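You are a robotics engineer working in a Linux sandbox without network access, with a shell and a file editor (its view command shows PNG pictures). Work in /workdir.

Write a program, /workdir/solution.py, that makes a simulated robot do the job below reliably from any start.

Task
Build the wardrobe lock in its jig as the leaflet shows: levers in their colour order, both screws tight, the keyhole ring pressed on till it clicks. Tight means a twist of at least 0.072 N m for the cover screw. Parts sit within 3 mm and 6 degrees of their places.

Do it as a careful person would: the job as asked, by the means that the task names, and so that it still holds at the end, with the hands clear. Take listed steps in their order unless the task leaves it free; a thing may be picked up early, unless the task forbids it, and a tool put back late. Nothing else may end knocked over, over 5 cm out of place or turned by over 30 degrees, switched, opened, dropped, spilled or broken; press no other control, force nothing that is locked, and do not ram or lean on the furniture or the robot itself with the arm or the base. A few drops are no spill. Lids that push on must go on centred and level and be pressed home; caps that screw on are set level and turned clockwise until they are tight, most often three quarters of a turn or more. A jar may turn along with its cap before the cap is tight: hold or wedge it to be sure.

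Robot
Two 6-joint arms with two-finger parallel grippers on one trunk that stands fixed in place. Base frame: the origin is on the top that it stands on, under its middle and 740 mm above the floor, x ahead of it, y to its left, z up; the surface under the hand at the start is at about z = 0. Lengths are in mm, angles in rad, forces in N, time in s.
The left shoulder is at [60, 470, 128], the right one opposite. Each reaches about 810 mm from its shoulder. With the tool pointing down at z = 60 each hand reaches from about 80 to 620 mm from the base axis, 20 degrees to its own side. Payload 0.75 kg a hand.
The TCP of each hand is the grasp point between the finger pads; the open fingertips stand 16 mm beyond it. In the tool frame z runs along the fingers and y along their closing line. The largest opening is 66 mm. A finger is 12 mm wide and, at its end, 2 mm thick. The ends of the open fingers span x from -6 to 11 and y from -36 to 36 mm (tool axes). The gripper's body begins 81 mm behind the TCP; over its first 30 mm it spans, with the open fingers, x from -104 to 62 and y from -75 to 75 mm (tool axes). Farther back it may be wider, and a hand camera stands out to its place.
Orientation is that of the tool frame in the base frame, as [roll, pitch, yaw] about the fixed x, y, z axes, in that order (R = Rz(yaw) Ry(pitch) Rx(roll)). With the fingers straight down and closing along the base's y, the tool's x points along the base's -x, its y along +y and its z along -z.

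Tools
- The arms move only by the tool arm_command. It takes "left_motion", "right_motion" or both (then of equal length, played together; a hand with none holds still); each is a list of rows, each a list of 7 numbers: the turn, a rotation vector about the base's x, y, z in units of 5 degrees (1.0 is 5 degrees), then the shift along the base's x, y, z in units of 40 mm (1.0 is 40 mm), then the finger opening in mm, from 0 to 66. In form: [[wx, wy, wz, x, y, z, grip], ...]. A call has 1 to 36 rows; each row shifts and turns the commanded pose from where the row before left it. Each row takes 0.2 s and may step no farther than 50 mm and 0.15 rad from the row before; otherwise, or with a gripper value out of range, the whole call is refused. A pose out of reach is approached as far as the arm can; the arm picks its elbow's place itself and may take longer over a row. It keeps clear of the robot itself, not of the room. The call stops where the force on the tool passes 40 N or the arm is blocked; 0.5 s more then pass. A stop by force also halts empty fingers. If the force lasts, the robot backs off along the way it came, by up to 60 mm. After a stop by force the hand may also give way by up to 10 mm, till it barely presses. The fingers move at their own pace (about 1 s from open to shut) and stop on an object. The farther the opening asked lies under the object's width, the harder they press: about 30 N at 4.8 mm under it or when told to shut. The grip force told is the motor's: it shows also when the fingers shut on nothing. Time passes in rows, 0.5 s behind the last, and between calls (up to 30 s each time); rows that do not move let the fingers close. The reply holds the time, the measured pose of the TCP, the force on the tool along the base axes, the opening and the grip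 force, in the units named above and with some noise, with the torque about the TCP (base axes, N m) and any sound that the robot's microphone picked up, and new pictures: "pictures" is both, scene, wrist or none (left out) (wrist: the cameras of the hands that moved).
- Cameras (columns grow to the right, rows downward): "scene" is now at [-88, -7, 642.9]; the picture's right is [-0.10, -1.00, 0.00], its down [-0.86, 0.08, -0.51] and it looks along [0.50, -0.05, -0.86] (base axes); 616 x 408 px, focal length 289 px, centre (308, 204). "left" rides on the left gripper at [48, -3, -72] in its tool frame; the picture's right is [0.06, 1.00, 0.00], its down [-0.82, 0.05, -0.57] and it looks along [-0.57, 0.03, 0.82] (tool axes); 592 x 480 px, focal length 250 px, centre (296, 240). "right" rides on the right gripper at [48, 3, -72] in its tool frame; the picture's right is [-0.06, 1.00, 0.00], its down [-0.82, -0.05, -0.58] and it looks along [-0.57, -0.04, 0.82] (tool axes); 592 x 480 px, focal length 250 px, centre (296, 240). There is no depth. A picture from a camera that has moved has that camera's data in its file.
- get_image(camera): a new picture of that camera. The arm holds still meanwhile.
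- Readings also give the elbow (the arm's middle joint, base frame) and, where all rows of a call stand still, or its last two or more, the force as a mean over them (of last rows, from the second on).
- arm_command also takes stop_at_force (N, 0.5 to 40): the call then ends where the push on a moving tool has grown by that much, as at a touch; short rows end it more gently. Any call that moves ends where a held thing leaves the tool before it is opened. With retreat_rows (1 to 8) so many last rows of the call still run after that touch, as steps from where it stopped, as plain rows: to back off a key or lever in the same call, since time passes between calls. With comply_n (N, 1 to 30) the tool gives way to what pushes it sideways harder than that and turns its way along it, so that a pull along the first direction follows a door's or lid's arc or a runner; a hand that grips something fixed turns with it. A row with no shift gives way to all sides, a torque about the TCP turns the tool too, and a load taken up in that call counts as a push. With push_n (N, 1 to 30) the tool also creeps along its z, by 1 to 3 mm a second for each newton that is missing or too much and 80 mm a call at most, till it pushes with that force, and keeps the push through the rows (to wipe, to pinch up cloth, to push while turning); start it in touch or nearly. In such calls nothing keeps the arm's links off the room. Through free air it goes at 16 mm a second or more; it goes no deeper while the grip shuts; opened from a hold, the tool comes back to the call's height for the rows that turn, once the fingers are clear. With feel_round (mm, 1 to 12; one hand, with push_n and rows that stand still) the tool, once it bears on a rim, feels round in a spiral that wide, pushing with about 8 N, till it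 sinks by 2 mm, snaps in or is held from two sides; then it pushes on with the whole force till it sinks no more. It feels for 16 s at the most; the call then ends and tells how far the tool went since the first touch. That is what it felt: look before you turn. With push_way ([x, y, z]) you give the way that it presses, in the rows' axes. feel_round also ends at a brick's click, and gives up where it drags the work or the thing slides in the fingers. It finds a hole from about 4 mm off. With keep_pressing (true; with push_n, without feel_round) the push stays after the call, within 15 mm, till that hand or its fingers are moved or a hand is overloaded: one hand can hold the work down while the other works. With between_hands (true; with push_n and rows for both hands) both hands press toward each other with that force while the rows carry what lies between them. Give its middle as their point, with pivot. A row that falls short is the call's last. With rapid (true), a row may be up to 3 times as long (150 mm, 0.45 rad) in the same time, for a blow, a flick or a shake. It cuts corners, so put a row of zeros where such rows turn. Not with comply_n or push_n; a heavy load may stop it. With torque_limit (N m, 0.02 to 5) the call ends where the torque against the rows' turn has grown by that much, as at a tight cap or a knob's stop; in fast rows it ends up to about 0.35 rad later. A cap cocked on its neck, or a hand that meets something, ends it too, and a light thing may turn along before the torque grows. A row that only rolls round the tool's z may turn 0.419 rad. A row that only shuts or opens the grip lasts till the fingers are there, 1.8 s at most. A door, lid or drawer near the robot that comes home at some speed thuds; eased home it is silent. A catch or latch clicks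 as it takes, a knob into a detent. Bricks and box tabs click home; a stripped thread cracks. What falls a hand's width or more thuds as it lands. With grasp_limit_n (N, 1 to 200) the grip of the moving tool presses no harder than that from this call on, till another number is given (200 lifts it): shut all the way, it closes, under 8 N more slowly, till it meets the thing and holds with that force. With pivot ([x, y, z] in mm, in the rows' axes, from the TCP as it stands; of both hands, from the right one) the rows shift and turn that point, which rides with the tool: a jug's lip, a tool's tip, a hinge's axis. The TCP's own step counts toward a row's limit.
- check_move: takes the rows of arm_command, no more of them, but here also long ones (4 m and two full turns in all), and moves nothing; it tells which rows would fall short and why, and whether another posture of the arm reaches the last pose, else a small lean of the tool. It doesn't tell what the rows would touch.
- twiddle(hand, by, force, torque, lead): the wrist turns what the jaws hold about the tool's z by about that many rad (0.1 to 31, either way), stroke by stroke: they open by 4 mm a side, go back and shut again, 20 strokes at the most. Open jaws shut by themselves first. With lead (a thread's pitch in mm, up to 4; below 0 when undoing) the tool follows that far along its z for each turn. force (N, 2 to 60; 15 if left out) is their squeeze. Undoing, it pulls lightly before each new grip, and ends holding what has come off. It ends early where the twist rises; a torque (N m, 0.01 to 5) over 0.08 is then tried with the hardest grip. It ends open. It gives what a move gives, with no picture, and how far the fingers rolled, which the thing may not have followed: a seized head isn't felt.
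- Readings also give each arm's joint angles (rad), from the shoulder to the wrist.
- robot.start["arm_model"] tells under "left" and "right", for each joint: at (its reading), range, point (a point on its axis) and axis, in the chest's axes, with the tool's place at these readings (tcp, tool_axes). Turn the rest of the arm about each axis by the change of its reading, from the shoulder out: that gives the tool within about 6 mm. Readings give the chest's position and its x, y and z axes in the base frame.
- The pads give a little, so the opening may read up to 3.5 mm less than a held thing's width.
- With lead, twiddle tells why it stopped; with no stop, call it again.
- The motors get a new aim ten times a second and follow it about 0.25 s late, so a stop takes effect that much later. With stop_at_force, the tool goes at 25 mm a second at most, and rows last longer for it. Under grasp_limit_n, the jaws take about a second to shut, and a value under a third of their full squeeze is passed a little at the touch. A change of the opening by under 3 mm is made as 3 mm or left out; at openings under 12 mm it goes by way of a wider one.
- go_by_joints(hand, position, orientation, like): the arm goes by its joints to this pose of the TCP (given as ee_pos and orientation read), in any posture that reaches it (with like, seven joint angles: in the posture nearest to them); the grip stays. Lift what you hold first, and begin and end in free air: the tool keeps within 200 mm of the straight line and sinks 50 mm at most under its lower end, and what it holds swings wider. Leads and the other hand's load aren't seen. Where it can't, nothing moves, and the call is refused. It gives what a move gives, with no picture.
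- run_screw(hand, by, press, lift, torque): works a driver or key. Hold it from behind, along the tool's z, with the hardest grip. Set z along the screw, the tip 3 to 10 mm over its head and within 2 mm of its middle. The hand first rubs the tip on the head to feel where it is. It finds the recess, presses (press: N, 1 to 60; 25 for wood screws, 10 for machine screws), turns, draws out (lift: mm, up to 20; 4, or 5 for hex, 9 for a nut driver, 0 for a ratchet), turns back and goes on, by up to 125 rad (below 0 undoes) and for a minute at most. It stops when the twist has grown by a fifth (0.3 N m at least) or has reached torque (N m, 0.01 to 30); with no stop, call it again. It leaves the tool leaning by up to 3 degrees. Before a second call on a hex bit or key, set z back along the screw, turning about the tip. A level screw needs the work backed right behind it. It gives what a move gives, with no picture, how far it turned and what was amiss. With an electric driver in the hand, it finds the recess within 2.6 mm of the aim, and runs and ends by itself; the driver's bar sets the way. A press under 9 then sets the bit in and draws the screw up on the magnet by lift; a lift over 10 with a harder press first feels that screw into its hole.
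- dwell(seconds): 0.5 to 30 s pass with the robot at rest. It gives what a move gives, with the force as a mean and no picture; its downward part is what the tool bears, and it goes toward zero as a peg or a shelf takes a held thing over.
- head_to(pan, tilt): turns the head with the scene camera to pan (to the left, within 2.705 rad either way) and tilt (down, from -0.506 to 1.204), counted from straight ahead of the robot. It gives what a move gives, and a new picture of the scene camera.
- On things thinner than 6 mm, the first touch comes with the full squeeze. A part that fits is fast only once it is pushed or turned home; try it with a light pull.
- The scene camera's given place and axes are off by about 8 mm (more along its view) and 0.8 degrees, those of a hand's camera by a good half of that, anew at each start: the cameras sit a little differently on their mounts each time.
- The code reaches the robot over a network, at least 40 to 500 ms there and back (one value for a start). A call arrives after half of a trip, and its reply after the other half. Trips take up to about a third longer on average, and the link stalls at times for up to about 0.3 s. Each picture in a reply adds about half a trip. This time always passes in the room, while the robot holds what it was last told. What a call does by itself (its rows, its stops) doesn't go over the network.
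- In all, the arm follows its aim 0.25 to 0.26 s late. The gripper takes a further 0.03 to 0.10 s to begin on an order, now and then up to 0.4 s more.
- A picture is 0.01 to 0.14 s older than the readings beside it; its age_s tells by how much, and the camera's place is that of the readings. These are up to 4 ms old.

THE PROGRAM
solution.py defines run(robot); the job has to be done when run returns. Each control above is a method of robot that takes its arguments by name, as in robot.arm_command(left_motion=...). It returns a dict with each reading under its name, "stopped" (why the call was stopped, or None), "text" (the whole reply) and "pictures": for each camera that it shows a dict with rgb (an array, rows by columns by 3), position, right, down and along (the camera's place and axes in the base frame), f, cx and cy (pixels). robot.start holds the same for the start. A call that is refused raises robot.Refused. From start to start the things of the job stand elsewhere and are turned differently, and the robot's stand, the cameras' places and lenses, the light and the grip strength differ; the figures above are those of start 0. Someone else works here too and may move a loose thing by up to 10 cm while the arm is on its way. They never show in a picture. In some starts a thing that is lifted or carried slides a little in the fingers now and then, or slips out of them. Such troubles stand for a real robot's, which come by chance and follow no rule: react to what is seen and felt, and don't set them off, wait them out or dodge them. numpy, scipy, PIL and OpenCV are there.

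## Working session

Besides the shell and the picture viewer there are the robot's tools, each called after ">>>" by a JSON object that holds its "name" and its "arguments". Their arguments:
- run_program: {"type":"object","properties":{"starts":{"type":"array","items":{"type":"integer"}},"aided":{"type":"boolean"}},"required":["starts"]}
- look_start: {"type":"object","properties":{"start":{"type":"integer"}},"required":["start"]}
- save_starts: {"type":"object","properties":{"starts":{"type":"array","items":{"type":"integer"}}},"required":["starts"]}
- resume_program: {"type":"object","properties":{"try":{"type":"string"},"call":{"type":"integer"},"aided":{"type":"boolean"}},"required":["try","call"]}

Start 0 reads:
time_s: 0.0
left_ee_pos: [348.2, 66.1, 213.9]
left_orientation: [3.128, -0.009, 3.14]
left_contact_force: [1.3, -1.1, 0.6]
left_wrist_torque: [0.01, 0.04, -0.03]
left_width: 66.0
left_grasp_force: 0.0
left_joint angles: [0.951, 0.541, 0.0, 0.833, 0.0, 1.785, 0.949]
left_elbow: [179.1, 303.0, 354.8]
right_ee_pos: [317.1, -157.6, 241.4]
right_orientation: [-3.133, -0.007, 3.142]
right_contact_force: [0.4, -0.2, -0.1]
right_wrist_torque: [0.01, -0.06, -0.02]
right_width: 66.0
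right_grasp_force: 0.1
right_joint angles: [0.883, 0.166, 0.0, 1.316, 0.0, 1.672, 0.883]
right_elbow: [129.0, -386.9, 413.9]
chest position: [-0.1, -0.1, 128.1]
chest axes: [[1.0, 0.0, 0.0], [0.0, 1.0, 0.0], [0.0, 0.0, 1.0]]
head pan, tilt: [-0.098, 1.042]
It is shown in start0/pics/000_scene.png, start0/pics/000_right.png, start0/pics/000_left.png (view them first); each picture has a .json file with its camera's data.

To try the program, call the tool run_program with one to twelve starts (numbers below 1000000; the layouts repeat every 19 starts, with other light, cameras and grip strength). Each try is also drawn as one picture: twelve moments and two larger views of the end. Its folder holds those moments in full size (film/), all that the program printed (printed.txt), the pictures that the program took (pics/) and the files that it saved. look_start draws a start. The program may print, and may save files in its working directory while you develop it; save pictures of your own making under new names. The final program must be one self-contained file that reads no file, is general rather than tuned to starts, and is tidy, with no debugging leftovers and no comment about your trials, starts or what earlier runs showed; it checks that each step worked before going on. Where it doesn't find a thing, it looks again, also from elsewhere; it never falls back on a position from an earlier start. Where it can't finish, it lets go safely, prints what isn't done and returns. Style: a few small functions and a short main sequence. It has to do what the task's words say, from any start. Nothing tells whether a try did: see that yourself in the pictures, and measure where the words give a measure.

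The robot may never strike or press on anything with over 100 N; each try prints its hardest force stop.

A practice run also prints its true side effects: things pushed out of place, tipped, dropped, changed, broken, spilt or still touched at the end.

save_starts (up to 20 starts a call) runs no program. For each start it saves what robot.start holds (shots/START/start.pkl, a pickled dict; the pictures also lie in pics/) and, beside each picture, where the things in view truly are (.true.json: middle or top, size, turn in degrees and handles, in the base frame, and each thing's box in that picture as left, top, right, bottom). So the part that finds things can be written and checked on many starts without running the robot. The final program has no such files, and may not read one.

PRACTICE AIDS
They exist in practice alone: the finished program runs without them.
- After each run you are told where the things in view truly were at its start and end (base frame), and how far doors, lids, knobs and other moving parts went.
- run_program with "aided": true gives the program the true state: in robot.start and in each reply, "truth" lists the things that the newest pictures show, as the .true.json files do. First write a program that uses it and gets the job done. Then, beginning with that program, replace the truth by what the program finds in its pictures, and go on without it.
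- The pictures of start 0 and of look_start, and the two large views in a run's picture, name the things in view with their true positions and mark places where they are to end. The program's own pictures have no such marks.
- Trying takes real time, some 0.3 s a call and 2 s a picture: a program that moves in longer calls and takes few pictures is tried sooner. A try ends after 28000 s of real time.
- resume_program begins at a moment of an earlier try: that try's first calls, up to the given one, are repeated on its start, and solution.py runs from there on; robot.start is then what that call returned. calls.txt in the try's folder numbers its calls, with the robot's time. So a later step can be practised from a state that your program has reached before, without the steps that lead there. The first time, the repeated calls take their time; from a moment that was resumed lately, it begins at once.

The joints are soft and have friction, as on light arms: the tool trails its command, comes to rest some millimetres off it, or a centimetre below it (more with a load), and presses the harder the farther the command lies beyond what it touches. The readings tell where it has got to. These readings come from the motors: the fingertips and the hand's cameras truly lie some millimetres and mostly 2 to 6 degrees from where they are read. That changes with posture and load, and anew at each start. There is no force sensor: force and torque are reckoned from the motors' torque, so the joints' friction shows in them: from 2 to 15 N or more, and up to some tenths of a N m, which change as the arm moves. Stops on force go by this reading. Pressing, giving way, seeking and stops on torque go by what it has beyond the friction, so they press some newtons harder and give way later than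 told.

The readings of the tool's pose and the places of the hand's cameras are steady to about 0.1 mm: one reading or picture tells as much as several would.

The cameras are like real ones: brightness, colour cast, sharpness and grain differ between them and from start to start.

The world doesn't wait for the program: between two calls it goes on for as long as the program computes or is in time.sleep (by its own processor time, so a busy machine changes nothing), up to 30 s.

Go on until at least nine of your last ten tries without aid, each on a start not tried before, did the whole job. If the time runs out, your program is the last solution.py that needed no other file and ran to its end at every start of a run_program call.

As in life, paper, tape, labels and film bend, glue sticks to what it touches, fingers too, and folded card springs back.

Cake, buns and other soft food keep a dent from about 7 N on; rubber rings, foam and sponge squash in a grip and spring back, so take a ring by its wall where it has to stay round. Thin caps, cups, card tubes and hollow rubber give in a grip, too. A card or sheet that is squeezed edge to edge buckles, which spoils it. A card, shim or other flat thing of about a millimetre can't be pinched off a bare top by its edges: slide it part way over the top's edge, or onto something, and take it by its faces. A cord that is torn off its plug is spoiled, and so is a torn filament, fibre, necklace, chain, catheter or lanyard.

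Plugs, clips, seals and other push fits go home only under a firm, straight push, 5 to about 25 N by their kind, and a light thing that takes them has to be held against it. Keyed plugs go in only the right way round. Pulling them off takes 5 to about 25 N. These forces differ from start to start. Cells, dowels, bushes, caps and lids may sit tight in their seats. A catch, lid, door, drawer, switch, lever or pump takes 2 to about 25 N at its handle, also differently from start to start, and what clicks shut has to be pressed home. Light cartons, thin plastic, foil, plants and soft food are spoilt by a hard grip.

```bash
cd /workdir; ls -laR . | head -50; cat start0/pics/*.json; nproc; free -g
```

```text
.:
total 16
drwxr-xr-x  4 agent agent 4096 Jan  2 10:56 .
drwxr-xr-x 22 root  root  4096 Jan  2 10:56 ..
drwxr-xr-x  2 agent agent 4096 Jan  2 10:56 pics
drwxr-xr-x  3 agent agent 4096 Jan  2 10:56 start0

./pics:
total 8
drwxr-xr-x 2 agent agent 4096 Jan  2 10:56 .
drwxr-xr-x 4 agent agent 4096 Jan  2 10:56 ..

./start0:
total 12
drwxr-xr-x 3 agent agent 4096 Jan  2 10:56 .
drwxr-xr-x 4 agent agent 4096 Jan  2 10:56 ..
drwxr-xr-x 2 agent agent 4096 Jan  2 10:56 pics

./start0/pics:
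total 1088
drwxr-xr-x 2 agent agent   4096 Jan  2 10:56 .
drwxr-xr-x 3 agent agent   4096 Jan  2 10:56 ..
-rw-r--r-- 1 agent agent    194 Jan  1  1970 000_left.json
-rw-r--r-- 1 agent agent 353488 Jan  1  1970 000_left.png
-rw-r--r-- 1 agent agent    195 Jan  1  1970 000_right.json
-rw-r--r-- 1 agent agent 374136 Jan  1  1970 000_right.png
-rw-r--r-- 1 agent agent    193 Jan  1  1970 000_scene.json
-rw-r--r-- 1 agent agent 358625 Jan  1  1970 000_scene.png
{"position": [301.9, 61.0, 285.8], "right": [-0.0577, 0.9982, 0.0157], "down": [0.8218, 0.0386, 0.5684], "along": [0.5668, 0.0458, -0.8226], "f": 250.5, "cx": 296.0, "cy": 240.0, "age_s": 0.122}{"position": [270.9, -153.8, 313.8], "right": [0.0614, 0.9981, -0.0083], "down": [0.82, -0.0457, 0.5705], "along": [0.569, -0.0419, -0.8212], "f": 250.5, "cx": 296.0, "cy": 240.0, "age_s": 0.121}{"position": [-88.0, -7.0, 642.9], "right": [-0.0972, -0.9953, 0.0], "down": [-0.859, 0.0839, -0.505], "along": [0.5026, -0.0491, -0.8631], "f": 288.7, "cx": 308.0, "cy": 204.0, "age_s": 0.114}2
               total        used        free      shared  buff/cache   available
Mem:               3           0           3           0           0           3
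Swap:              0           0           0
```

View /workdir/start0/pics/000_scene.png

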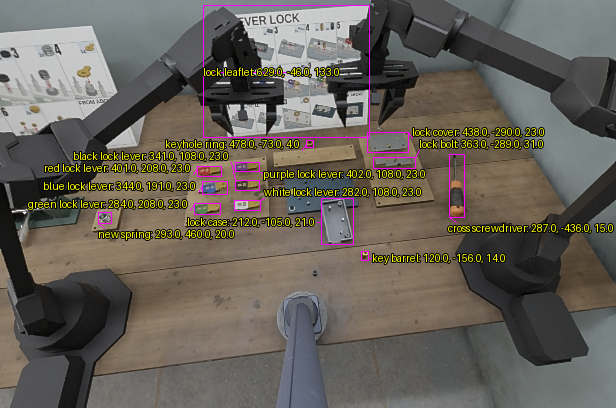

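View /workdir/start0/pics/000_right.png

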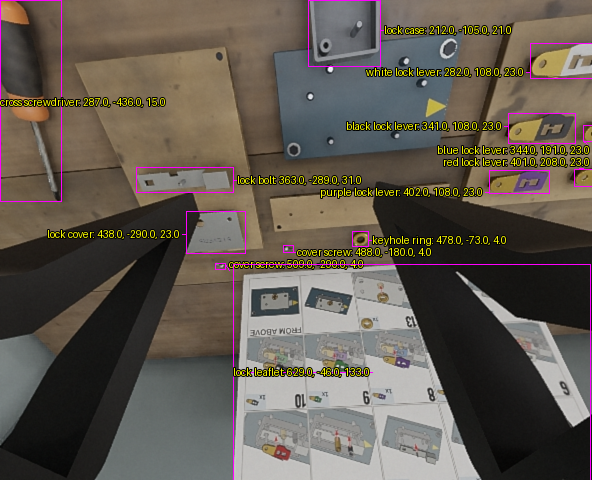

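View /workdir/start0/pics/000_left.png

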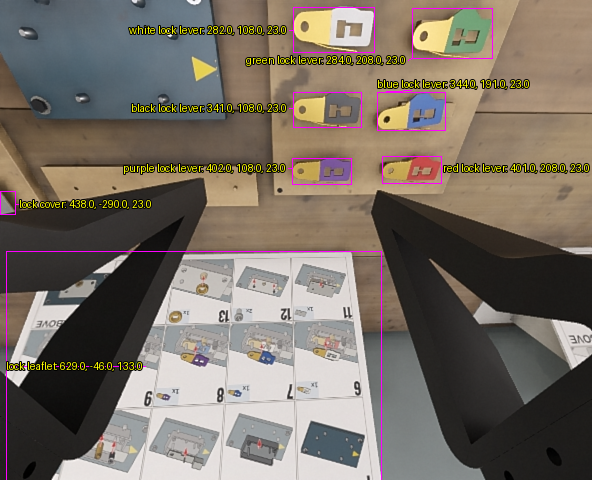

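>>> {"name": "save_starts", "arguments": {"starts": [0,1,2,3,4,5,6,7,8,9,10,11,12,13,14,15,16,17,18]}}

```text
shots/0: start.pkl, pics/000_scene.true.json, pics/000_right.true.json, pics/000_left.true.json
shots/1: start.pkl, pics/000_scene.true.json, pics/000_right.true.json, pics/000_left.true.json
shots/2: start.pkl, pics/000_scene.true.json, pics/000_right.true.json, pics/000_left.true.json
shots/3: start.pkl, pics/000_scene.true.json, pics/000_right.true.json, pics/000_left.true.json
shots/4: start.pkl, pics/000_scene.true.json, pics/000_right.true.json, pics/000_left.true.json
shots/5: start.pkl, pics/000_scene.true.json, pics/000_right.true.json, pics/000_left.true.json
shots/6: start.pkl, pics/000_scene.true.json, pics/000_right.true.json, pics/000_left.true.json
shots/7: start.pkl, pics/000_scene.true.json, pics/000_right.true.json, pics/000_left.true.json
shots/8: start.pkl, pics/000_scene.true.json, pics/000_right.true.json, pics/000_left.true.json
shots/9: start.pkl, pics/000_scene.true.json, pics/000_right.true.json, pics/000_left.true.json
shots/10: start.pkl, pics/000_scene.true.json, pics/000_right.true.json, pics/000_left.true.json
shots/11: start.pkl, pics/000_scene.true.json, pics/000_right.true.json, pics/000_left.true.json
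shots/12: start.pkl, pics/000_scene.true.json, pics/000_right.true.json, pics/000_left.true.json
shots/13: start.pkl, pics/000_scene.true.json, pics/000_right.true.json, pics/000_left.true.json
shots/14: start.pkl, pics/000_scene.true.json, pics/000_right.true.json, pics/000_left.true.json
shots/15: start.pkl, pics/000_scene.true.json, pics/000_right.true.json, pics/000_left.true.json
shots/16: start.pkl, pics/000_scene.true.json, pics/000_right.true.json, pics/000_left.true.json
shots/17: start.pkl, pics/000_scene.true.json, pics/000_right.true.json, pics/000_left.true.json
shots/18: start.pkl, pics/000_scene.true.json, pics/000_right.true.json, pics/000_left.true.json
```

>>> {"name": "look_start", "arguments": {"start": 1}}

```text
time_s: 0.0
left_ee_pos: [367.9, 198.4, 215.8]
left_orientation: [3.135, -0.012, -3.142]
left_contact_force: [0.0, 0.1, 0.1]
left_wrist_torque: [0.02, -0.02, -0.03]
left_width: 66.1
left_grasp_force: 0.1
left_joint angles: [0.723, 0.185, 0.0, 1.375, 0.003, 1.597, 0.721]
left_elbow: [144.9, 395.1, 411.9]
right_ee_pos: [268.1, -109.9, 215.6]
right_orientation: [-3.131, -0.005, -3.142]
right_contact_force: [-0.5, 0.3, 0.6]
right_wrist_torque: [0.01, -0.03, 0.01]
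right_width: 66.1
right_grasp_force: 0.1
right_joint angles: [1.047, 0.201, 0.0, 1.353, 0.0, 1.6, 1.045]
right_elbow: [118.9, -368.0, 410.0]
chest position: [-0.1, -0.1, 128.0]
chest axes: [[1.0, 0.0004, 0.0], [-0.0004, 1.0, 0.0], [0.0, 0.0, 1.0]]
head pan, tilt: [0.159, 1.201]
pictures: runs/002_start1/pics/000_scene.png, runs/002_start1/pics/000_right.png, runs/002_start1/pics/000_left.png
```

```bash
cd /workdir; cat shots/0/pics/000_scene.true.json; echo; cat shots/0/pics/000_right.true.json; echo; python3 -c "
import pickle
d=pickle.load(open('shots/0/start.pkl','rb'))
for k,v in d.items():
    if k!='pictures': print(k,v)
"; python3 -c "import cv2,scipy,numpy,sys;print(cv2.__version__,scipy.__version__,numpy.__version__,sys.version)"; pip list 2>/dev/null
```

```text
{"time_s": 0.0, "things": [{"name": "lock case", "centre": [212.0, -105.0, 21.0], "size": [104.0, 58.0, 29.0], "yaw": 3.0, "tilt": 8, "foot_top_z": [0.0, 43.0], "box": [321, 198, 353, 244]}, {"name": "lock bolt", "centre": [363.0, -289.0, 31.0], "size": [110.0, 20.0, 17.0], "yaw": -90.0, "tilt": 0, "foot_top_z": [22.0, 39.0], "box": [373, 157, 415, 168]}, {"name": "key barrel", "centre": [120.0, -156.0, 14.0], "size": [12.0, 12.0, 28.0], "yaw": 167.0, "tilt": 0, "foot_top_z": [0.0, 28.0], "box": [361, 251, 368, 260]}, {"name": "red lock lever", "centre": [401.0, 208.0, 23.0], "size": [64.0, 27.0, 2.0], "yaw": -90.0, "tilt": 0, "foot_top_z": [22.0, 24.0], "box": [197, 166, 221, 176]}, {"name": "white lock lever", "centre": [282.0, 108.0, 23.0], "size": [64.0, 24.0, 2.0], "yaw": -90.0, "tilt": 0, "foot_top_z": [22.0, 24.0], "box": [234, 200, 260, 210]}, {"name": "blue lock lever", "centre": [344.0, 191.0, 23.0], "size": [64.0, 29.0, 2.0], "yaw": -81.0, "tilt": 0, "foot_top_z": [22.0, 24.0], "box": [202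, 181, 227, 194]}, {"name": "purple lock lever", "centre": [402.0, 108.0, 23.0], "size": [64.0, 25.0, 2.0], "yaw": -90.0, "tilt": 0, "foot_top_z": [22.0, 24.0], "box": [235, 162, 259, 171]}, {"name": "green lock lever", "centre": [284.0, 208.0, 23.0], "size": [64.0, 28.0, 2.0], "yaw": -88.0, "tilt": 0, "foot_top_z": [22.0, 24.0], "box": [194, 203, 220, 214]}, {"name": "black lock lever", "centre": [341.0, 108.0, 23.0], "size": [64.0, 26.0, 2.0], "yaw": -90.0, "tilt": 0, "foot_top_z": [22.0, 24.0], "box": [235, 180, 259, 190]}, {"name": "lock cover", "centre": [438.0, -290.0, 23.0], "size": [104.0, 58.0, 2.0], "yaw": -90.0, "tilt": 0, "foot_top_z": [22.0, 24.0], "box": [367, 132, 408, 152]}, {"name": "cover screw", "centre": [509.0, -290.0, 4.0], "size": [9.0, 9.0, 14.0], "yaw": -59.0, "tilt": 75, "foot_top_z": [-4.0, 11.0]}, {"name": "cover screw", "centre": [488.0, -180.0, 4.0], "size": [9.0, 9.0, 14.0], "yaw": 63.0, "tilt": 75, "foot_top_z": [-3.0, 10.0]}, {"name": "keyhole ring", "centre": [478.0, -73.0, 4.0], "size": [22.0, 22.0, 8.0], "yaw": -143.0, "tilt": 0, "foot_top_z": [0.0, 8.0], "box": [306, 140, 313, 147]}, {"name": "lock leaflet", "centre": [629.0, -46.0, 133.0], "size": [420.0, 193.0, 265.0], "yaw": -91.0, "tilt": 0, "foot_top_z": [0.0, 265.0], "box": [203, 5, 369, 137]}, {"name": "cross screwdriver", "centre": [287.0, -436.0, 15.0], "size": [204.0, 34.0, 31.0], "yaw": -20.0, "tilt": 0, "foot_top_z": [0.0, 31.0], "handles": [[234.0, -417.0, 15.0]], "box": [449, 154, 464, 217]}, {"name": "new spring", "centre": [293.0, 460.0, 20.0], "size": [24.0, 24.0, 16.0], "yaw": -90.0, "tilt": 0, "foot_top_z": [12.0, 28.0], "box": [98, 212, 111, 223]}]}
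{"time_s": 0.0, "things": [{"name": "lock case", "centre": [212.0, -105.0, 21.0], "size": [104.0, 58.0, 29.0], "yaw": 3.0, "tilt": 8, "foot_top_z": [0.0, 43.0], "box": [308, 0, 380, 66]}, {"name": "lock bolt", "centre": [363.0, -289.0, 31.0], "size": [110.0, 20.0, 17.0], "yaw": -90.0, "tilt": 0, "foot_top_z": [22.0, 39.0], "box": [136, 167, 233, 192]}, {"name": "key barrel", "centre": [120.0, -156.0, 14.0], "size": [12.0, 12.0, 28.0], "yaw": 167.0, "tilt": 0, "foot_top_z": [0.0, 28.0]}, {"name": "red lock lever", "centre": [401.0, 208.0, 23.0], "size": [64.0, 27.0, 2.0], "yaw": -90.0, "tilt": 0, "foot_top_z": [22.0, 24.0], "box": [574, 169, 592, 186]}, {"name": "white lock lever", "centre": [282.0, 108.0, 23.0], "size": [64.0, 24.0, 2.0], "yaw": -90.0, "tilt": 0, "foot_top_z": [22.0, 24.0], "box": [530, 43, 592, 78]}, {"name": "blue lock lever", "centre": [344.0, 191.0, 23.0], "size": [64.0, 29.0, 2.0], "yaw": -81.0, "tilt": 0, "foot_top_z": [22.0, 24.0], "box": [583, 125, 592, 141]}, {"name": "purple lock lever", "centre": [402.0, 108.0, 23.0], "size": [64.0, 25.0, 2.0], "yaw": -90.0, "tilt": 0, "foot_top_z": [22.0, 24.0], "box": [489, 170, 549, 193]}, {"name": "green lock lever", "centre": [284.0, 208.0, 23.0], "size": [64.0, 28.0, 2.0], "yaw": -88.0, "tilt": 0, "foot_top_z": [22.0, 24.0]}, {"name": "black lock lever", "centre": [341.0, 108.0, 23.0], "size": [64.0, 26.0, 2.0], "yaw": -90.0, "tilt": 0, "foot_top_z": [22.0, 24.0], "box": [508, 113, 575, 143]}, {"name": "lock cover", "centre": [438.0, -290.0, 23.0], "size": [104.0, 58.0, 2.0], "yaw": -90.0, "tilt": 0, "foot_top_z": [22.0, 24.0], "box": [186, 211, 245, 253]}, {"name": "cover screw", "centre": [509.0, -290.0, 4.0], "size": [9.0, 9.0, 14.0], "yaw": -59.0, "tilt": 75, "foot_top_z": [-4.0, 11.0], "box": [215,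 263, 225, 269]}, {"name": "cover screw", "centre": [488.0, -180.0, 4.0], "size": [9.0, 9.0, 14.0], "yaw": 63.0, "tilt": 75, "foot_top_z": [-3.0, 10.0], "box": [283, 245, 293, 252]}, {"name": "keyhole ring", "centre": [478.0, -73.0, 4.0], "size": [22.0, 22.0, 8.0], "yaw": -143.0, "tilt": 0, "foot_top_z": [0.0, 8.0], "box": [352, 231, 368, 246]}, {"name": "lock leaflet", "centre": [629.0, -46.0, 133.0], "size": [420.0, 193.0, 265.0], "yaw": -91.0, "tilt": 0, "foot_top_z": [0.0, 265.0], "box": [233, 264, 590, 480]}, {"name": "cross screwdriver", "centre": [287.0, -436.0, 15.0], "size": [204.0, 34.0, 31.0], "yaw": -20.0, "tilt": 0, "foot_top_z": [0.0, 31.0], "handles": [[234.0, -417.0, 15.0]], "box": [0, 0, 61, 201]}, {"name": "new spring", "centre": [293.0, 460.0, 20.0], "size": [24.0, 24.0, 16.0], "yaw": -90.0, "tilt": 0, "foot_top_z": [12.0, 28.0]}]}
stopped None
text time_s: 0.0
left_ee_pos: [348.2, 66.1, 213.9]
left_orientation: [3.128, -0.009, 3.14]
left_contact_force: [1.3, -1.1, 0.6]
left_wrist_torque: [0.01, 0.04, -0.03]
left_width: 66.0
left_grasp_force: 0.0
left_joint angles: [0.951, 0.541, 0.0, 0.833, 0.0, 1.785, 0.949]
left_elbow: [179.1, 303.0, 354.8]
right_ee_pos: [317.1, -157.6, 241.4]
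right_orientation: [-3.133, -0.007, 3.142]
right_contact_force: [0.4, -0.2, -0.1]
right_wrist_torque: [0.01, -0.06, -0.02]
right_width: 66.0
right_grasp_force: 0.1
right_joint angles: [0.883, 0.166, 0.0, 1.316, 0.0, 1.672, 0.883]
right_elbow: [129.0, -386.9, 413.9]
chest position: [-0.1, -0.1, 128.1]
chest axes: [[1.0, 0.0, 0.0], [0.0, 1.0, 0.0], [0.0, 0.0, 1.0]]
head pan, tilt: [-0.098, 1.042]
time_s 0.0
left_ee_pos [348.2, 66.1, 213.9]
left_orientation [3.128, -0.009, 3.14]
left_contact_force [1.3, -1.1, 0.6]
left_wrist_torque [0.01, 0.04, -0.03]
left_width 66.0
left_grasp_force 0.0
left_joint angles [0.951, 0.541, 0.0, 0.833, 0.0, 1.785, 0.949]
left_elbow [179.1, 303.0, 354.8]
right_ee_pos [317.1, -157.6, 241.4]
right_orientation [-3.133, -0.007, 3.142]
right_contact_force [0.4, -0.2, -0.1]
right_wrist_torque [0.01, -0.06, -0.02]
right_width 66.0
right_grasp_force 0.1
right_joint angles [0.883, 0.166, 0.0, 1.316, 0.0, 1.672, 0.883]
right_elbow [129.0, -386.9, 413.9]
chest position [-0.1, -0.1, 128.1]
chest axes [[1.0, 0.0, 0.0], [0.0, 1.0, 0.0], [0.0, 0.0, 1.0]]
head pan, tilt [-0.098, 1.042]
arm_model {'left': {'at': [0.9512, 0.54018, 0.0, 0.83252, 0.00017, 1.78582, 0.94894], 'range': [[-3.05433, 3.05433], [-1.81514, 1.22173], [0.0, 0.0], [0.03491, 3.10669], [-3.05433, 3.05433], [-1.8326, 2.19911], [-3.05433, 3.05433]], 'point': [[60.0, 470.0, -48.0], [60.0, 470.0, 0.0], [60.0, 470.0, 0.0], [179.3, 302.8, 226.7], [293.1, 143.2, 266.0], [350.1, 63.4, 285.7], [349.0, 64.8, 181.0]], 'axis': [[0.0, 0.0, -1.0], [0.8141, 0.5807, 0.0], [0.0, 0.0, 0.0], [0.8141, 0.5807, 0.0], [-0.5694, 0.7982, -0.1968], [0.8141, 0.5807, -0.0002], [0.01, -0.0136, 0.9999]], 'slides': [False, False, False, False, False, False, False], 'tcp': [348.2, 66.1, 86.0], 'tool_axes': [[-1.0, 0.0014, 0.0092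], [0.0015, 0.9999, 0.0136], [-0.0092, 0.0136, -0.9999]]}, 'right': {'at': [0.88244, 0.16511, 0.0, 1.31563, -0.00052, 1.67272, 0.88244], 'range': [[-3.05433, 3.05433], [-1.81514, 1.22173], [0.0, 0.0], [0.03491, 3.10669], [-3.05433, 3.05433], [-1.8326, 2.19911], [-3.05433, 3.05433]], 'point': [[60.0, -470.0, -48.0], [60.0, -470.0, 0.0], [60.0, -470.0, 0.0], [128.7, -386.5, 286.2], [255.2, -232.7, 304.1], [318.5, -155.8, 313.1], [317.7, -156.8, 208.4]], 'axis': [[0.0, 0.0, 1.0], [-0.7723, 0.6353, 0.0], [0.0, 0.0, 0.0], [-0.7723, 0.6353, 0.0], [0.6327, 0.7691, 0.0899], [-0.7722, 0.6353, -0.0005], [-0.0072, -0.0095, -0.9999]], 'slides': [False, False, False, False, False, False, False], 'tcp': [317.1, -157.7, 113.4], 'tool_axes': [[-1.0, 0.0009, 0.0064], [0.0008, 1.0, -0.0095], [-0.0064, -0.0095, -0.9999]]}}
4.12.0 1.16.1 2.3.5 3.13.15 (main, Aug  5 2026, 12:25:43) [GCC 15.3.0]
```

View /workdir/runs/002_start1/pics/000_scene.png

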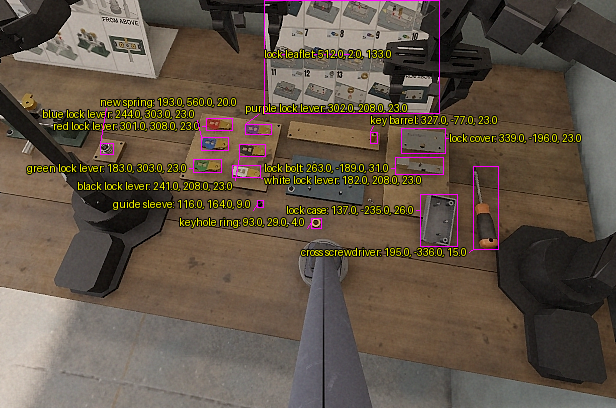

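```bash
cd /workdir; cat > dump.py <<'E'
import json,sys,glob,pickle
for s in range(19):
    T={}
    for c in ['scene','right','left']:
        for t in json.load(open(f'shots/{s}/pics/000_{c}.true.json'))['things']:
            T[(t['name'],tuple(t['centre']))]=t
    d=pickle.load(open(f'shots/{s}/start.pkl','rb'))
    print('== start',s,d['left_ee_pos'],d['right_ee_pos'],d['head pan, tilt'],d['pictures']['scene']['position'])
    for k in sorted(T):
        t=T[k]
        print('   ',t['name'],t['centre'],t['size'] if s==0 or 'lever' in t['name'] else '','yaw',t['yaw'],'tilt',t['tilt'],t['foot_top_z'])
E
python3 dump.py | sed 's/\.0\b//g'
```

```text
== start 0 [348.2, 66.1, 213.9] [317.1, -157.6, 241.4] [-0.098, 1.042] [-88.   -7.  642.9]
    black lock lever [341, 108, 23] [64, 26, 2] yaw -90 tilt 0 [22, 24]
    blue lock lever [344, 191, 23] [64, 29, 2] yaw -81 tilt 0 [22, 24]
    cover screw [488, -180, 4] [9, 9, 14] yaw 63 tilt 75 [-3, 10]
    cover screw [509, -290, 4] [9, 9, 14] yaw -59 tilt 75 [-4, 11]
    cross screwdriver [287, -436, 15] [204, 34, 31] yaw -20 tilt 0 [0, 31]
    green lock lever [284, 208, 23] [64, 28, 2] yaw -88 tilt 0 [22, 24]
    key barrel [120, -156, 14] [12, 12, 28] yaw 167 tilt 0 [0, 28]
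    keyhole ring [478, -73, 4] [22, 22, 8] yaw -143 tilt 0 [0, 8]
    lock bolt [363, -289, 31] [110, 20, 17] yaw -90 tilt 0 [22, 39]
    lock case [212, -105, 21] [104, 58, 29] yaw 3 tilt 8 [0, 43]
    lock cover [438, -290, 23] [104, 58, 2] yaw -90 tilt 0 [22, 24]
    lock leaflet [629, -46, 133] [420, 193, 265] yaw -91 tilt 0 [0, 265]
    new spring [293, 460, 20] [24, 24, 16] yaw -90 tilt 0 [12, 28]
    purple lock lever [402, 108, 23] [64, 25, 2] yaw -90 tilt 0 [22, 24]
    red lock lever [401, 208, 23] [64, 27, 2] yaw -90 tilt 0 [22, 24]
    white lock lever [282, 108, 23] [64, 24, 2] yaw -90 tilt 0 [22, 24]
== start 1 [367.9, 198.4, 215.8] [268.1, -109.9, 215.6] [0.159, 1.201] [-101.     9.4  632.4]
    black lock lever [241, 208, 23] [64, 26, 2] yaw -90 tilt 0 [22, 24]
    blue lock lever [244, 303, 23] [64, 29, 2] yaw -89 tilt 0 [22, 24]
    cover screw [166, -89, 4]  yaw -128 tilt 75 [-3, 10]
    cross screwdriver [195, -336, 15]  yaw 6 tilt 0 [0, 31]
    green lock lever [183, 303, 23] [64, 28, 2] yaw -88 tilt 0 [22, 24]
    guide sleeve [116, 164, 9]  yaw 125 tilt 0 [0, 17]
    key barrel [327, -77, 23]  yaw -110 tilt 0 [9, 37]
    keyhole ring [93, 29, 4]  yaw 165 tilt 0 [0, 8]
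    lock bolt [263, -189, 31]  yaw -90 tilt 0 [22, 39]
    lock case [137, -235, 26]  yaw -4 tilt 12 [0, 51]
    lock cover [339, -196, 23]  yaw -88 tilt 0 [22, 24]
    lock leaflet [512, 2, 133]  yaw -84 tilt 0 [0, 265]
    new spring [193, 560, 20]  yaw -90 tilt 0 [12, 28]
    purple lock lever [302, 208, 23] [64, 25, 2] yaw -90 tilt 0 [22, 24]
    red lock lever [301, 308, 23] [64, 27, 2] yaw -90 tilt 0 [22, 24]
    white lock lever [182, 208, 23] [64, 24, 2] yaw -90 tilt 0 [22, 24]
== start 2 [323.6, 144, 216.1] [318.5, -156.5, 244.2] [0.129, 0.911] [-79.3  10.5 653. ]
    black lock lever [297, 124, 23] [64, 26, 2] yaw -92 tilt 0 [22, 24]
    blue lock lever [293, 205, 23] [64, 29, 2] yaw -98 tilt 0 [22, 24]
    cover screw [316, 4, 4]  yaw 28 tilt 75 [-4, 11]
    cross screwdriver [322, -453, 15]  yaw 20 tilt 0 [0, 31]
    green lock lever [242, 214, 21] [64, 28, 2] yaw -90 tilt 36 [12, 31]
    guide sleeve [332, -30, 9]  yaw -103 tilt 0 [0, 17]
    key barrel [455, -251, 14]  yaw 97 tilt 0 [0, 28]
    keyhole ring [422, 192, 4]  yaw 14 tilt 0 [0, 8]
    lock bolt [313, -289, 31]  yaw -90 tilt 0 [22, 39]
    lock case [377, -123, 24]  yaw -18 tilt 0 [9, 38]
    lock cover [388, -290, 23]  yaw -90 tilt 0 [22, 24]
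    lock leaflet [584, -68, 133]  yaw -90 tilt 0 [0, 265]
    new spring [243, 460, 20]  yaw -90 tilt 0 [12, 28]
    purple lock lever [350, 111, 23] [64, 25, 2] yaw -86 tilt 0 [22, 24]
    red lock lever [351, 208, 23] [64, 27, 2] yaw -90 tilt 0 [22, 24]
    white lock lever [236, 107, 23] [64, 24, 2] yaw -89 tilt 0 [22, 24]
== start 3 [331.6, 124.3, 215.8] [375.8, -183.9, 215.1] [-0.222, 1.012] [-87.3 -16.4 645. ]
    black lock lever [295, 169, 23] [64, 26, 2] yaw -89 tilt 0 [22, 24]
    blue lock lever [293, 250, 23] [64, 29, 2] yaw -89 tilt 0 [22, 24]
    cover screw [462, -295, 4]  yaw -47 tilt 75 [-3, 10]
    cross screwdriver [378, -397, 15]  yaw 26 tilt 0 [0, 31]
    green lock lever [230, 258, 23] [64, 28, 2] yaw -90 tilt 0 [22, 24]
    guide sleeve [155, 87, 9]  yaw 66 tilt 0 [0, 17]
    key barrel [328, 73, 14]  yaw 80 tilt 0 [0, 28]
    keyhole ring [442, -14, 4]  yaw 49 tilt 0 [0, 8]
    lock bolt [313, -239, 31]  yaw -90 tilt 0 [22, 39]
    lock case [214, -266, 27]  yaw 90 tilt 0 [12, 41]
    lock cover [388, -247, 23]  yaw -90 tilt 0 [22, 24]
    lock leaflet [582, -30, 133]  yaw -90 tilt 0 [0, 265]
    new spring [243, 510, 20]  yaw -90 tilt 0 [12, 28]
    purple lock lever [352, 158, 23] [64, 25, 2] yaw -90 tilt 0 [22, 24]
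    red lock lever [352, 250, 23] [64, 27, 2] yaw -90 tilt 0 [22, 24]
    white lock lever [233, 178, 23] [64, 24, 2] yaw -93 tilt 0 [22, 24]
== start 4 [307.4, 284.6, 278.6] [353, -34.1, 214.8] [0.241, 1.065] [-91.5  16.8 641.2]
    black lock lever [241, 208, 23] [64, 26, 2] yaw -90 tilt 0 [22, 24]
    blue lock lever [240, 308, 23] [64, 29, 2] yaw -90 tilt 0 [22, 24]
    cover screw [282, 120, 4]  yaw -22 tilt 75 [-3, 10]
    cover screw [360, 75, 4]  yaw -166 tilt 79 [-2, 10]
    cross screwdriver [336, -294, 15]  yaw 3 tilt 0 [0, 31]
    green lock lever [182, 302, 23] [64, 28, 2] yaw -86 tilt 0 [22, 24]
    guide sleeve [73, 222, 9]  yaw 141 tilt 0 [0, 17]
    key barrel [276, -42, 14]  yaw 150 tilt 0 [0, 28]
    keyhole ring [280, 11, 4]  yaw -79 tilt 0 [0, 8]
    lock bolt [227, -188, 21]  yaw -83 tilt 0 [12, 29]
    lock case [90, -142, 21]  yaw 14 tilt 6 [0, 41]
    lock cover [338, -190, 23]  yaw -90 tilt 0 [22, 24]
    lock leaflet [503, 42, 133]  yaw -86 tilt 0 [0, 265]
    purple lock lever [301, 223, 23] [64, 25, 2] yaw -92 tilt 0 [22, 24]
    red lock lever [301, 308, 23] [64, 27, 2] yaw -90 tilt 0 [22, 24]
    white lock lever [182, 208, 23] [64, 24, 2] yaw -90 tilt 0 [22, 24]
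== start 5 [344, 238.3, 253.3] [395.6, -469.5, 248.7] [-0.145, 1.201] [-100.9   -8.6  632.4]
    black lock lever [291, 158, 23] [64, 26, 2] yaw -90 tilt 0 [22, 24]
    blue lock lever [293, 265, 23] [64, 29, 2] yaw -92 tilt 0 [22, 24]
    cover screw [419, -110, 4]  yaw -61 tilt 75 [-3, 10]
    cross screwdriver [226, -372, 15]  yaw 6 tilt 0 [0, 31]
    green lock lever [230, 258, 23] [64, 28, 2] yaw -90 tilt 0 [22, 24]
    guide sleeve [454, 249, 9]  yaw -162 tilt 0 [0, 17]
    key barrel [416, 149, 14]  yaw 177 tilt 0 [0, 28]
    keyhole ring [79, -230, 4]  yaw -109 tilt 0 [0, 8]
    lock bolt [313, -239, 31]  yaw -90 tilt 0 [22, 39]
    lock case [167, -17, 21]  yaw 75 tilt 10 [0, 42]
    lock cover [388, -240, 23]  yaw -90 tilt 0 [22, 24]
    lock leaflet [556, -23, 133]  yaw -85 tilt 0 [0, 265]
    new spring [243, 510, 20]  yaw -90 tilt 0 [12, 28]
    purple lock lever [353, 164, 23] [64, 25, 2] yaw -94 tilt 0 [22, 24]
    red lock lever [350, 252, 23] [64, 27, 2] yaw -98 tilt 0 [22, 24]
    white lock lever [234, 171, 23] [64, 24, 2] yaw -93 tilt 0 [22, 24]
== start 6 [334, 116.7, 214.4] [395.6, -470.7, 209.4] [-0.162, 1.002] [-85.8 -12.1 645.8]
    black lock lever [293, 158, 23] [64, 26, 2] yaw -98 tilt 0 [22, 24]
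    blue lock lever [297, 260, 23] [64, 29, 2] yaw -92 tilt 0 [22, 24]
    cover screw [442, -184, 4]  yaw -173 tilt 75 [-3, 10]
    cross screwdriver [233, -387, 15]  yaw -8 tilt 0 [0, 31]
    green lock lever [230, 258, 23] [64, 28, 2] yaw -90 tilt 0 [22, 24]
    guide sleeve [459, -218, 9]  yaw 37 tilt 0 [0, 17]
    keyhole ring [332, 28, 4]  yaw 105 tilt 0 [0, 8]
    lock bolt [254, -242, 21]  yaw -99 tilt 0 [12, 29]
    lock case [151, -151, 21]  yaw -10 tilt 7 [0, 42]
    lock cover [380, -239, 23]  yaw -88 tilt 0 [22, 24]
    lock leaflet [582, -30, 133]  yaw -90 tilt 0 [0, 265]
    new spring [243, 510, 20]  yaw -90 tilt 0 [12, 28]
    purple lock lever [351, 161, 23] [64, 25, 2] yaw -85 tilt 0 [22, 24]
    red lock lever [352, 242, 23] [64, 27, 2] yaw -95 tilt 0 [22, 24]
    white lock lever [232, 158, 23] [64, 24, 2] yaw -90 tilt 0 [22, 24]
== start 7 [299.7, 190.2, 261.9] [282.3, -67.7, 274.6] [-0.206, 0.976] [-84.6 -15.7 647.8]
    black lock lever [291, 158, 23] [64, 26, 2] yaw -90 tilt 0 [22, 24]
    blue lock lever [296, 244, 23] [64, 29, 2] yaw -89 tilt 0 [22, 24]
    cross screwdriver [353, -401, 15]  yaw 30 tilt 0 [0, 31]
    green lock lever [235, 265, 23] [64, 28, 2] yaw -94 tilt 0 [22, 24]
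    guide sleeve [103, -35, 9]  yaw 35 tilt 0 [0, 17]
    key barrel [165, 74, 14]  yaw -16 tilt 0 [0, 28]
    keyhole ring [444, -69, 4]  yaw 67 tilt 0 [0, 8]
    lock bolt [313, -239, 31]  yaw -90 tilt 0 [22, 39]
    lock case [156, -214, 22]  yaw -3 tilt 8 [0, 43]
    lock cover [391, -237, 23]  yaw -87 tilt 0 [22, 24]
    lock leaflet [582, -30, 133]  yaw -90 tilt 0 [0, 265]
    new spring [243, 510, 20]  yaw -90 tilt 0 [12, 28]
    purple lock lever [352, 158, 23] [64, 25, 2] yaw -90 tilt 0 [22, 24]
    red lock lever [354, 255, 23] [64, 27, 2] yaw -85 tilt 0 [22, 24]
    white lock lever [231, 178, 23] [64, 24, 2] yaw -84 tilt 0 [22, 24]
== start 8 [289.7, 21.4, 214.1] [366.4, -378.5, 268.8] [-0.365, 0.894] [-83.1 -29.4 654.2]
    black lock lever [291, 58, 23] [64, 26, 2] yaw -90 tilt 0 [22, 24]
    blue lock lever [294, 149, 23] [64, 29, 2] yaw -87 tilt 0 [22, 24]
    cross screwdriver [312, -512, 15]  yaw 32 tilt 0 [0, 31]
    green lock lever [230, 158, 23] [64, 28, 2] yaw -90 tilt 0 [22, 24]
    guide sleeve [451, 3, 9]  yaw 73 tilt 0 [0, 17]
    key barrel [445, -145, 14]  yaw 151 tilt 0 [0, 28]
    keyhole ring [445, 61, 4]  yaw 109 tilt 0 [0, 8]
    lock bolt [313, -339, 31]  yaw -90 tilt 0 [22, 39]
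    lock case [231, -304, 27]  yaw 132 tilt 0 [12, 41]
    lock cover [390, -346, 23]  yaw -90 tilt 0 [22, 24]
    lock leaflet [582, -130, 133]  yaw -90 tilt 0 [0, 265]
    new spring [243, 410, 20]  yaw -90 tilt 0 [12, 28]
    purple lock lever [324, 53, 13] [64, 25, 2] yaw -82 tilt 0 [12, 14]
    red lock lever [351, 158, 23] [64, 27, 2] yaw -90 tilt 0 [22, 24]
    white lock lever [231, 62, 23] [64, 24, 2] yaw -97 tilt 0 [22, 24]
== start 9 [332.7, 122.2, 215] [321.4, -151.1, 277.7] [0.201, 1.124] [-95.4  13.2 637.1]
    black lock lever [292, 162, 23] [64, 26, 2] yaw -94 tilt 0 [22, 24]
    blue lock lever [293, 265, 23] [64, 29, 2] yaw -87 tilt 0 [22, 24]
    cross screwdriver [436, -352, 15]  yaw -2 tilt 0 [0, 31]
    green lock lever [236, 260, 23] [64, 28, 2] yaw -89 tilt 0 [22, 24]
    guide sleeve [431, 110, 9]  yaw -53 tilt 0 [0, 17]
    key barrel [455, -220, 14]  yaw -58 tilt 0 [0, 28]
    keyhole ring [390, 62, 13]  yaw -147 tilt 0 [9, 17]
    lock bolt [313, -239, 31]  yaw -90 tilt 0 [22, 39]
    lock case [221, -225, 27]  yaw -83 tilt 0 [12, 41]
    lock cover [388, -245, 23]  yaw -87 tilt 0 [22, 24]
    lock leaflet [582, -30, 133]  yaw -90 tilt 0 [0, 265]
    new spring [243, 510, 20]  yaw -90 tilt 0 [12, 28]
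    purple lock lever [355, 162, 23] [64, 25, 2] yaw -84 tilt 0 [22, 24]
    red lock lever [351, 258, 23] [64, 27, 2] yaw -90 tilt 0 [22, 24]
    white lock lever [232, 158, 23] [64, 24, 2] yaw -90 tilt 0 [22, 24]
== start 10 [291.1, 343.7, 254.6] [351.7, -42.9, 213.6] [0.274, 1.073] [-92.7  18.9 640.6]
    black lock lever [342, 217, 23] [64, 26, 2] yaw -88 tilt 0 [22, 24]
    blue lock lever [350, 311, 23] [64, 29, 2] yaw -90 tilt 45 [12, 35]
    cover screw [230, 237, 4]  yaw -126 tilt 75 [-3, 10]
    cover screw [368, 106, 4]  yaw -79 tilt 75 [-3, 10]
    cross screwdriver [468, -328, 15]  yaw -6 tilt 0 [0, 31]
    green lock lever [279, 298, 23] [64, 28, 2] yaw -91 tilt 0 [22, 24]
    key barrel [478, 18, 14]  yaw 48 tilt 0 [0, 28]
    keyhole ring [178, 7, 4]  yaw -106 tilt 0 [0, 8]
    lock bolt [363, -189, 31]  yaw -90 tilt 0 [22, 39]
    lock case [198, 108, 15]  yaw 48 tilt 0 [0, 29]
    lock cover [438, -190, 23]  yaw -90 tilt 0 [22, 24]
    lock leaflet [632, 20, 133]  yaw -90 tilt 0 [0, 265]
    new spring [293, 560, 20]  yaw -90 tilt 0 [12, 28]
    purple lock lever [402, 208, 23] [64, 25, 2] yaw -90 tilt 0 [22, 24]
    red lock lever [403, 315, 23] [64, 27, 2] yaw -96 tilt 0 [22, 24]
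    white lock lever [282, 208, 23] [64, 24, 2] yaw -90 tilt 0 [22, 24]
== start 11 [289.9, 204.3, 284.7] [347.6, -67.8, 214.4] [0.082, 0.955] [-81.8   6.3 649.5]
    black lock lever [341, 208, 23] [64, 26, 2] yaw -90 tilt 0 [22, 24]
    blue lock lever [347, 309, 23] [64, 29, 2] yaw -84 tilt 0 [22, 24]
    cover screw [492, 256, 4]  yaw -82 tilt 75 [-4, 11]
    cross screwdriver [251, -364, 15]  yaw 7 tilt 0 [0, 31]
    green lock lever [280, 308, 23] [64, 28, 2] yaw -90 tilt 0 [22, 24]
    guide sleeve [488, 88, 9]  yaw -96 tilt 0 [0, 17]
    key barrel [203, 160, 14]  yaw 97 tilt 0 [0, 28]
    keyhole ring [508, -236, 4]  yaw -108 tilt 0 [0, 8]
    lock bolt [363, -189, 31]  yaw -90 tilt 0 [22, 39]
    lock case [268, -181, 27]  yaw -146 tilt 0 [12, 41]
    lock cover [429, -193, 23]  yaw -91 tilt 0 [22, 24]
    lock leaflet [629, 31, 133]  yaw -90 tilt 0 [0, 265]
    new spring [293, 560, 20]  yaw -90 tilt 0 [12, 28]
    purple lock lever [401, 203, 23] [64, 25, 2] yaw -91 tilt 0 [22, 24]
    red lock lever [406, 311, 23] [64, 27, 2] yaw -92 tilt 0 [22, 24]
    white lock lever [282, 208, 23] [64, 24, 2] yaw -90 tilt 0 [22, 24]
== start 12 [348.9, 63.8, 214.6] [302, -185.3, 262.9] [-0.106, 1.03] [-87.3  -7.7 643.7]
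    black lock lever [327, 115, 19] [64, 26, 2] yaw -97 tilt 26 [10, 27]
    blue lock lever [338, 207, 23] [64, 29, 2] yaw -92 tilt 0 [22, 24]
    cover screw [488, -199, 4]  yaw -118 tilt 75 [-3, 10]
    cover screw [490, -9, 4]  yaw -21 tilt 75 [-3, 10]
    cross screwdriver [303, -406, 15]  yaw 2 tilt 0 [0, 31]
    green lock lever [285, 200, 23] [64, 28, 2] yaw -87 tilt 0 [22, 24]
    guide sleeve [470, -81, 9]  yaw 158 tilt 0 [0, 17]
    key barrel [120, -159, 14]  yaw -51 tilt 0 [0, 28]
    keyhole ring [502, 47, 4]  yaw 98 tilt 0 [0, 8]
    lock bolt [348, -293, 21]  yaw -89 tilt 0 [12, 29]
    lock case [204, -311, 22]  yaw -33 tilt 7 [0, 44]
    lock cover [438, -290, 23]  yaw -90 tilt 0 [22, 24]
    lock leaflet [632, -80, 133]  yaw -90 tilt 0 [0, 265]
    purple lock lever [402, 108, 23] [64, 25, 2] yaw -90 tilt 0 [22, 24]
    red lock lever [401, 208, 23] [64, 27, 2] yaw -90 tilt 0 [22, 24]
    white lock lever [282, 108, 23] [64, 24, 2] yaw -90 tilt 0 [22, 24]
== start 13 [294.4, 410.1, 252.5] [394.2, -469.6, 203.8] [-0.063, 1.201] [-100.4   -3.8  632.4]
    black lock lever [241, 208, 23] [64, 26, 2] yaw -90 tilt 0 [22, 24]
    blue lock lever [244, 311, 23] [64, 29, 2] yaw -98 tilt 0 [22, 24]
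    cover screw [267, 72, 4]  yaw 6 tilt 75 [-3, 10]
    cross screwdriver [177, -329, 15]  yaw -14 tilt 0 [0, 31]
    green lock lever [180, 308, 23] [64, 28, 2] yaw -90 tilt 0 [22, 24]
    handle leaflet [532, 740, 133]  yaw -90 tilt 0 [0, 265]
    key barrel [10, 212, 14]  yaw -55 tilt 0 [0, 28]
    keyhole ring [286, 38, 4]  yaw 91 tilt 0 [0, 8]
    lock bolt [263, -189, 31]  yaw -90 tilt 0 [22, 39]
    lock case [163, -192, 27]  yaw -123 tilt 0 [12, 41]
    lock cover [342, -187, 23]  yaw -87 tilt 0 [22, 24]
    new spring [193, 560, 20]  yaw -90 tilt 0 [12, 28]
    purple lock lever [302, 208, 23] [64, 25, 2] yaw -90 tilt 0 [22, 24]
    red lock lever [302, 295, 23] [64, 27, 2] yaw -95 tilt 0 [22, 24]
    white lock lever [181, 208, 23] [64, 24, 2] yaw -86 tilt 0 [22, 24]
== start 14 [280.2, 311.6, 342.7] [290.4, 7.3, 213.7] [0.222, 1.124] [-95.6  14.5 637.3]
    black lock lever [241, 208, 23] [64, 26, 2] yaw -90 tilt 0 [22, 24]
    blue lock lever [238, 302, 23] [64, 29, 2] yaw -91 tilt 0 [22, 24]
    cover screw [263, -32, 4]  yaw 69 tilt 75 [-3, 10]
    cross screwdriver [157, -326, 15]  yaw -9 tilt 0 [0, 31]
    green lock lever [182, 315, 23] [64, 28, 2] yaw -95 tilt 0 [22, 24]
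    guide sleeve [396, 240, 9]  yaw 67 tilt 0 [0, 17]
    key barrel [295, 143, 14]  yaw -6 tilt 0 [0, 28]
    keyhole ring [78, -15, 4]  yaw 39 tilt 0 [0, 8]
    lock bolt [263, -189, 31]  yaw -90 tilt 0 [22, 39]
    lock case [173, -138, 27]  yaw 109 tilt 0 [12, 41]
    lock cover [329, -195, 23]  yaw -95 tilt 0 [22, 24]
    lock leaflet [530, -16, 133]  yaw -88 tilt 0 [0, 265]
    new spring [193, 560, 20]  yaw -90 tilt 0 [12, 28]
    purple lock lever [302, 226, 23] [64, 25, 2] yaw -94 tilt 0 [22, 24]
    red lock lever [301, 308, 23] [64, 27, 2] yaw -90 tilt 0 [22, 24]
    white lock lever [182, 208, 23] [64, 24, 2] yaw -90 tilt 0 [22, 24]
== start 15 [313, 278.4, 302.1] [289.3, -30.9, 265.9] [0.138, 1.066] [-90.2   9.7 641.1]
    black lock lever [290, 227, 23] [64, 26, 2] yaw -87 tilt 0 [22, 24]
    blue lock lever [290, 308, 23] [64, 29, 2] yaw -90 tilt 0 [22, 24]
    cover screw [432, 150, 4]  yaw 0 tilt 75 [-4, 11]
    cross screwdriver [334, -354, 15]  yaw -5 tilt 0 [0, 31]
    green lock lever [236, 293, 23] [64, 28, 2] yaw -90 tilt 0 [22, 24]
    guide sleeve [452, 325, 9]  yaw -7 tilt 0 [0, 17]
    key barrel [158, -8, 14]  yaw -51 tilt 0 [0, 28]
    keyhole ring [181, 79, 4]  yaw 70 tilt 0 [0, 8]
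    lock bolt [275, -194, 21]  yaw -86 tilt 0 [12, 29]
    lock case [389, -1, 24]  yaw -133 tilt 0 [9, 38]
    lock cover [388, -192, 23]  yaw -96 tilt 0 [22, 24]
    lock leaflet [575, -27, 133]  yaw -88 tilt 0 [0, 265]
    new spring [243, 560, 20]  yaw -90 tilt 0 [12, 28]
    purple lock lever [334, 209, 13] [64, 25, 2] yaw -88 tilt 0 [12, 14]
    red lock lever [350, 291, 23] [64, 27, 2] yaw -89 tilt 0 [22, 24]
    white lock lever [232, 208, 23] [64, 24, 2] yaw -90 tilt 0 [22, 24]
== start 16 [325, 141.1, 215.6] [367.4, -199.9, 216] [0.065, 1.115] [-93.5   4.3 637.7]
    black lock lever [344, 112, 23] [64, 26, 2] yaw -91 tilt 0 [22, 24]
    blue lock lever [350, 208, 23] [64, 29, 2] yaw -85 tilt 41 [10, 35]
    cross screwdriver [337, -426, 15]  yaw -6 tilt 0 [0, 31]
    green lock lever [280, 208, 23] [64, 28, 2] yaw -90 tilt 0 [22, 24]
    guide sleeve [468, 70, 9]  yaw 67 tilt 0 [0, 17]
    key barrel [219, -189, 14]  yaw 119 tilt 0 [0, 28]
    keyhole ring [388, -43, 4]  yaw -32 tilt 0 [0, 8]
    lock bolt [363, -289, 31]  yaw -90 tilt 0 [22, 39]
    lock case [202, -107, 21]  yaw -138 tilt 7 [0, 42]
    lock cover [431, -295, 23]  yaw -92 tilt 0 [22, 24]
    lock leaflet [626, -51, 133]  yaw -90 tilt 0 [0, 265]
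    new spring [293, 460, 20]  yaw -90 tilt 0 [12, 28]
    purple lock lever [402, 108, 23] [64, 25, 2] yaw -90 tilt 0 [22, 24]
    red lock lever [401, 208, 23] [64, 27, 2] yaw -90 tilt 0 [22, 24]
    white lock lever [282, 108, 23] [64, 24, 2] yaw -90 tilt 0 [22, 24]
== start 17 [344.6, 81.2, 215.2] [317.6, -156.5, 248.5] [-0.349, 1.117] [-97.5 -22.8 637.6]
    black lock lever [276, 71, 18] [64, 26, 2] yaw -92 tilt 25 [11, 26]
    blue lock lever [290, 158, 23] [64, 29, 2] yaw -90 tilt 0 [22, 24]
    cross screwdriver [284, -487, 15]  yaw 32 tilt 0 [0, 31]
    green lock lever [230, 158, 23] [64, 28, 2] yaw -90 tilt 0 [22, 24]
    key barrel [367, -115, 23]  yaw 102 tilt 0 [9, 37]
    keyhole ring [54, -306, 4]  yaw 72 tilt 0 [0, 8]
    lock bolt [313, -339, 31]  yaw -90 tilt 0 [22, 39]
    lock case [152, -184, 21]  yaw -35 tilt 7 [0, 42]
    lock cover [380, -341, 23]  yaw -91 tilt 0 [22, 24]
    lock leaflet [573, -136, 133]  yaw -89 tilt 0 [0, 265]
    new spring [243, 410, 20]  yaw -90 tilt 0 [12, 28]
    purple lock lever [334, 74, 18] [64, 25, 2] yaw -96 tilt 24 [10, 26]
    red lock lever [351, 158, 23] [64, 27, 2] yaw -90 tilt 0 [22, 24]
    white lock lever [232, 58, 23] [64, 24, 2] yaw -90 tilt 0 [22, 24]
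== start 18 [350.4, 349.6, 255.3] [290.5, -1.7, 214.7] [0.098, 1.1] [-92.3   6.6 638.8]
    black lock lever [292, 204, 23] [64, 26, 2] yaw -86 tilt 0 [22, 24]
    blue lock lever [290, 308, 23] [64, 29, 2] yaw -90 tilt 0 [22, 24]
    cover screw [336, 53, 4]  yaw -155 tilt 75 [-3, 10]
    cross screwdriver [254, -358, 15]  yaw 23 tilt 0 [0, 31]
    green lock lever [230, 308, 23] [64, 28, 2] yaw -90 tilt 0 [22, 24]
    guide sleeve [254, 139, 9]  yaw -161 tilt 0 [0, 17]
    key barrel [140, 49, 14]  yaw 104 tilt 0 [0, 28]
    keyhole ring [75, 188, 4]  yaw 0 tilt 0 [0, 8]
    lock bolt [313, -189, 31]  yaw -90 tilt 0 [22, 39]
    lock case [164, -149, 22]  yaw -109 tilt 10 [0, 44]
    lock cover [396, -187, 23]  yaw -93 tilt 0 [22, 24]
    lock leaflet [547, -15, 133]  yaw -91 tilt 0 [0, 265]
    new spring [243, 560, 20]  yaw -90 tilt 0 [12, 28]
    purple lock lever [352, 208, 23] [64, 25, 2] yaw -90 tilt 0 [22, 24]
    red lock lever [354, 314, 23] [64, 27, 2] yaw -86 tilt 0 [22, 24]
    white lock lever [234, 220, 23] [64, 24, 2] yaw -92 tilt 0 [22, 24]
```

```bash
cd /workdir; mkdir -p v; cat > up.py <<'E'
import sys,cv2
p=sys.argv[1]; s=float(sys.argv[2]); 
im=cv2.imread(p)
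if len(sys.argv)>3:
    x0,y0,x1,y1=map(int,sys.argv[3:7]); im=im[y0:y1,x0:x1]
im=cv2.resize(im,None,fx=s,fy=s,interpolation=cv2.INTER_CUBIC)
cv2.imwrite('v/up.png',im)
E
ls shots/0/pics; python3 -c "
import cv2,numpy as np
ims=[cv2.imread(f'shots/{s}/pics/000_scene.png') for s in [2,3,4,5,8,10]]
cv2.imwrite('v/a.png',np.vstack([np.hstack(ims[i:i+2]) for i in (0,2,4)]))
"; python3 up.py shots/0/pics/000_scene.png 3 150 0 500 300
```

```text
000_left.json
000_left.png
000_left.true.json
000_right.json
000_right.png
000_right.true.json
000_scene.json
000_scene.png
000_scene.true.json
```

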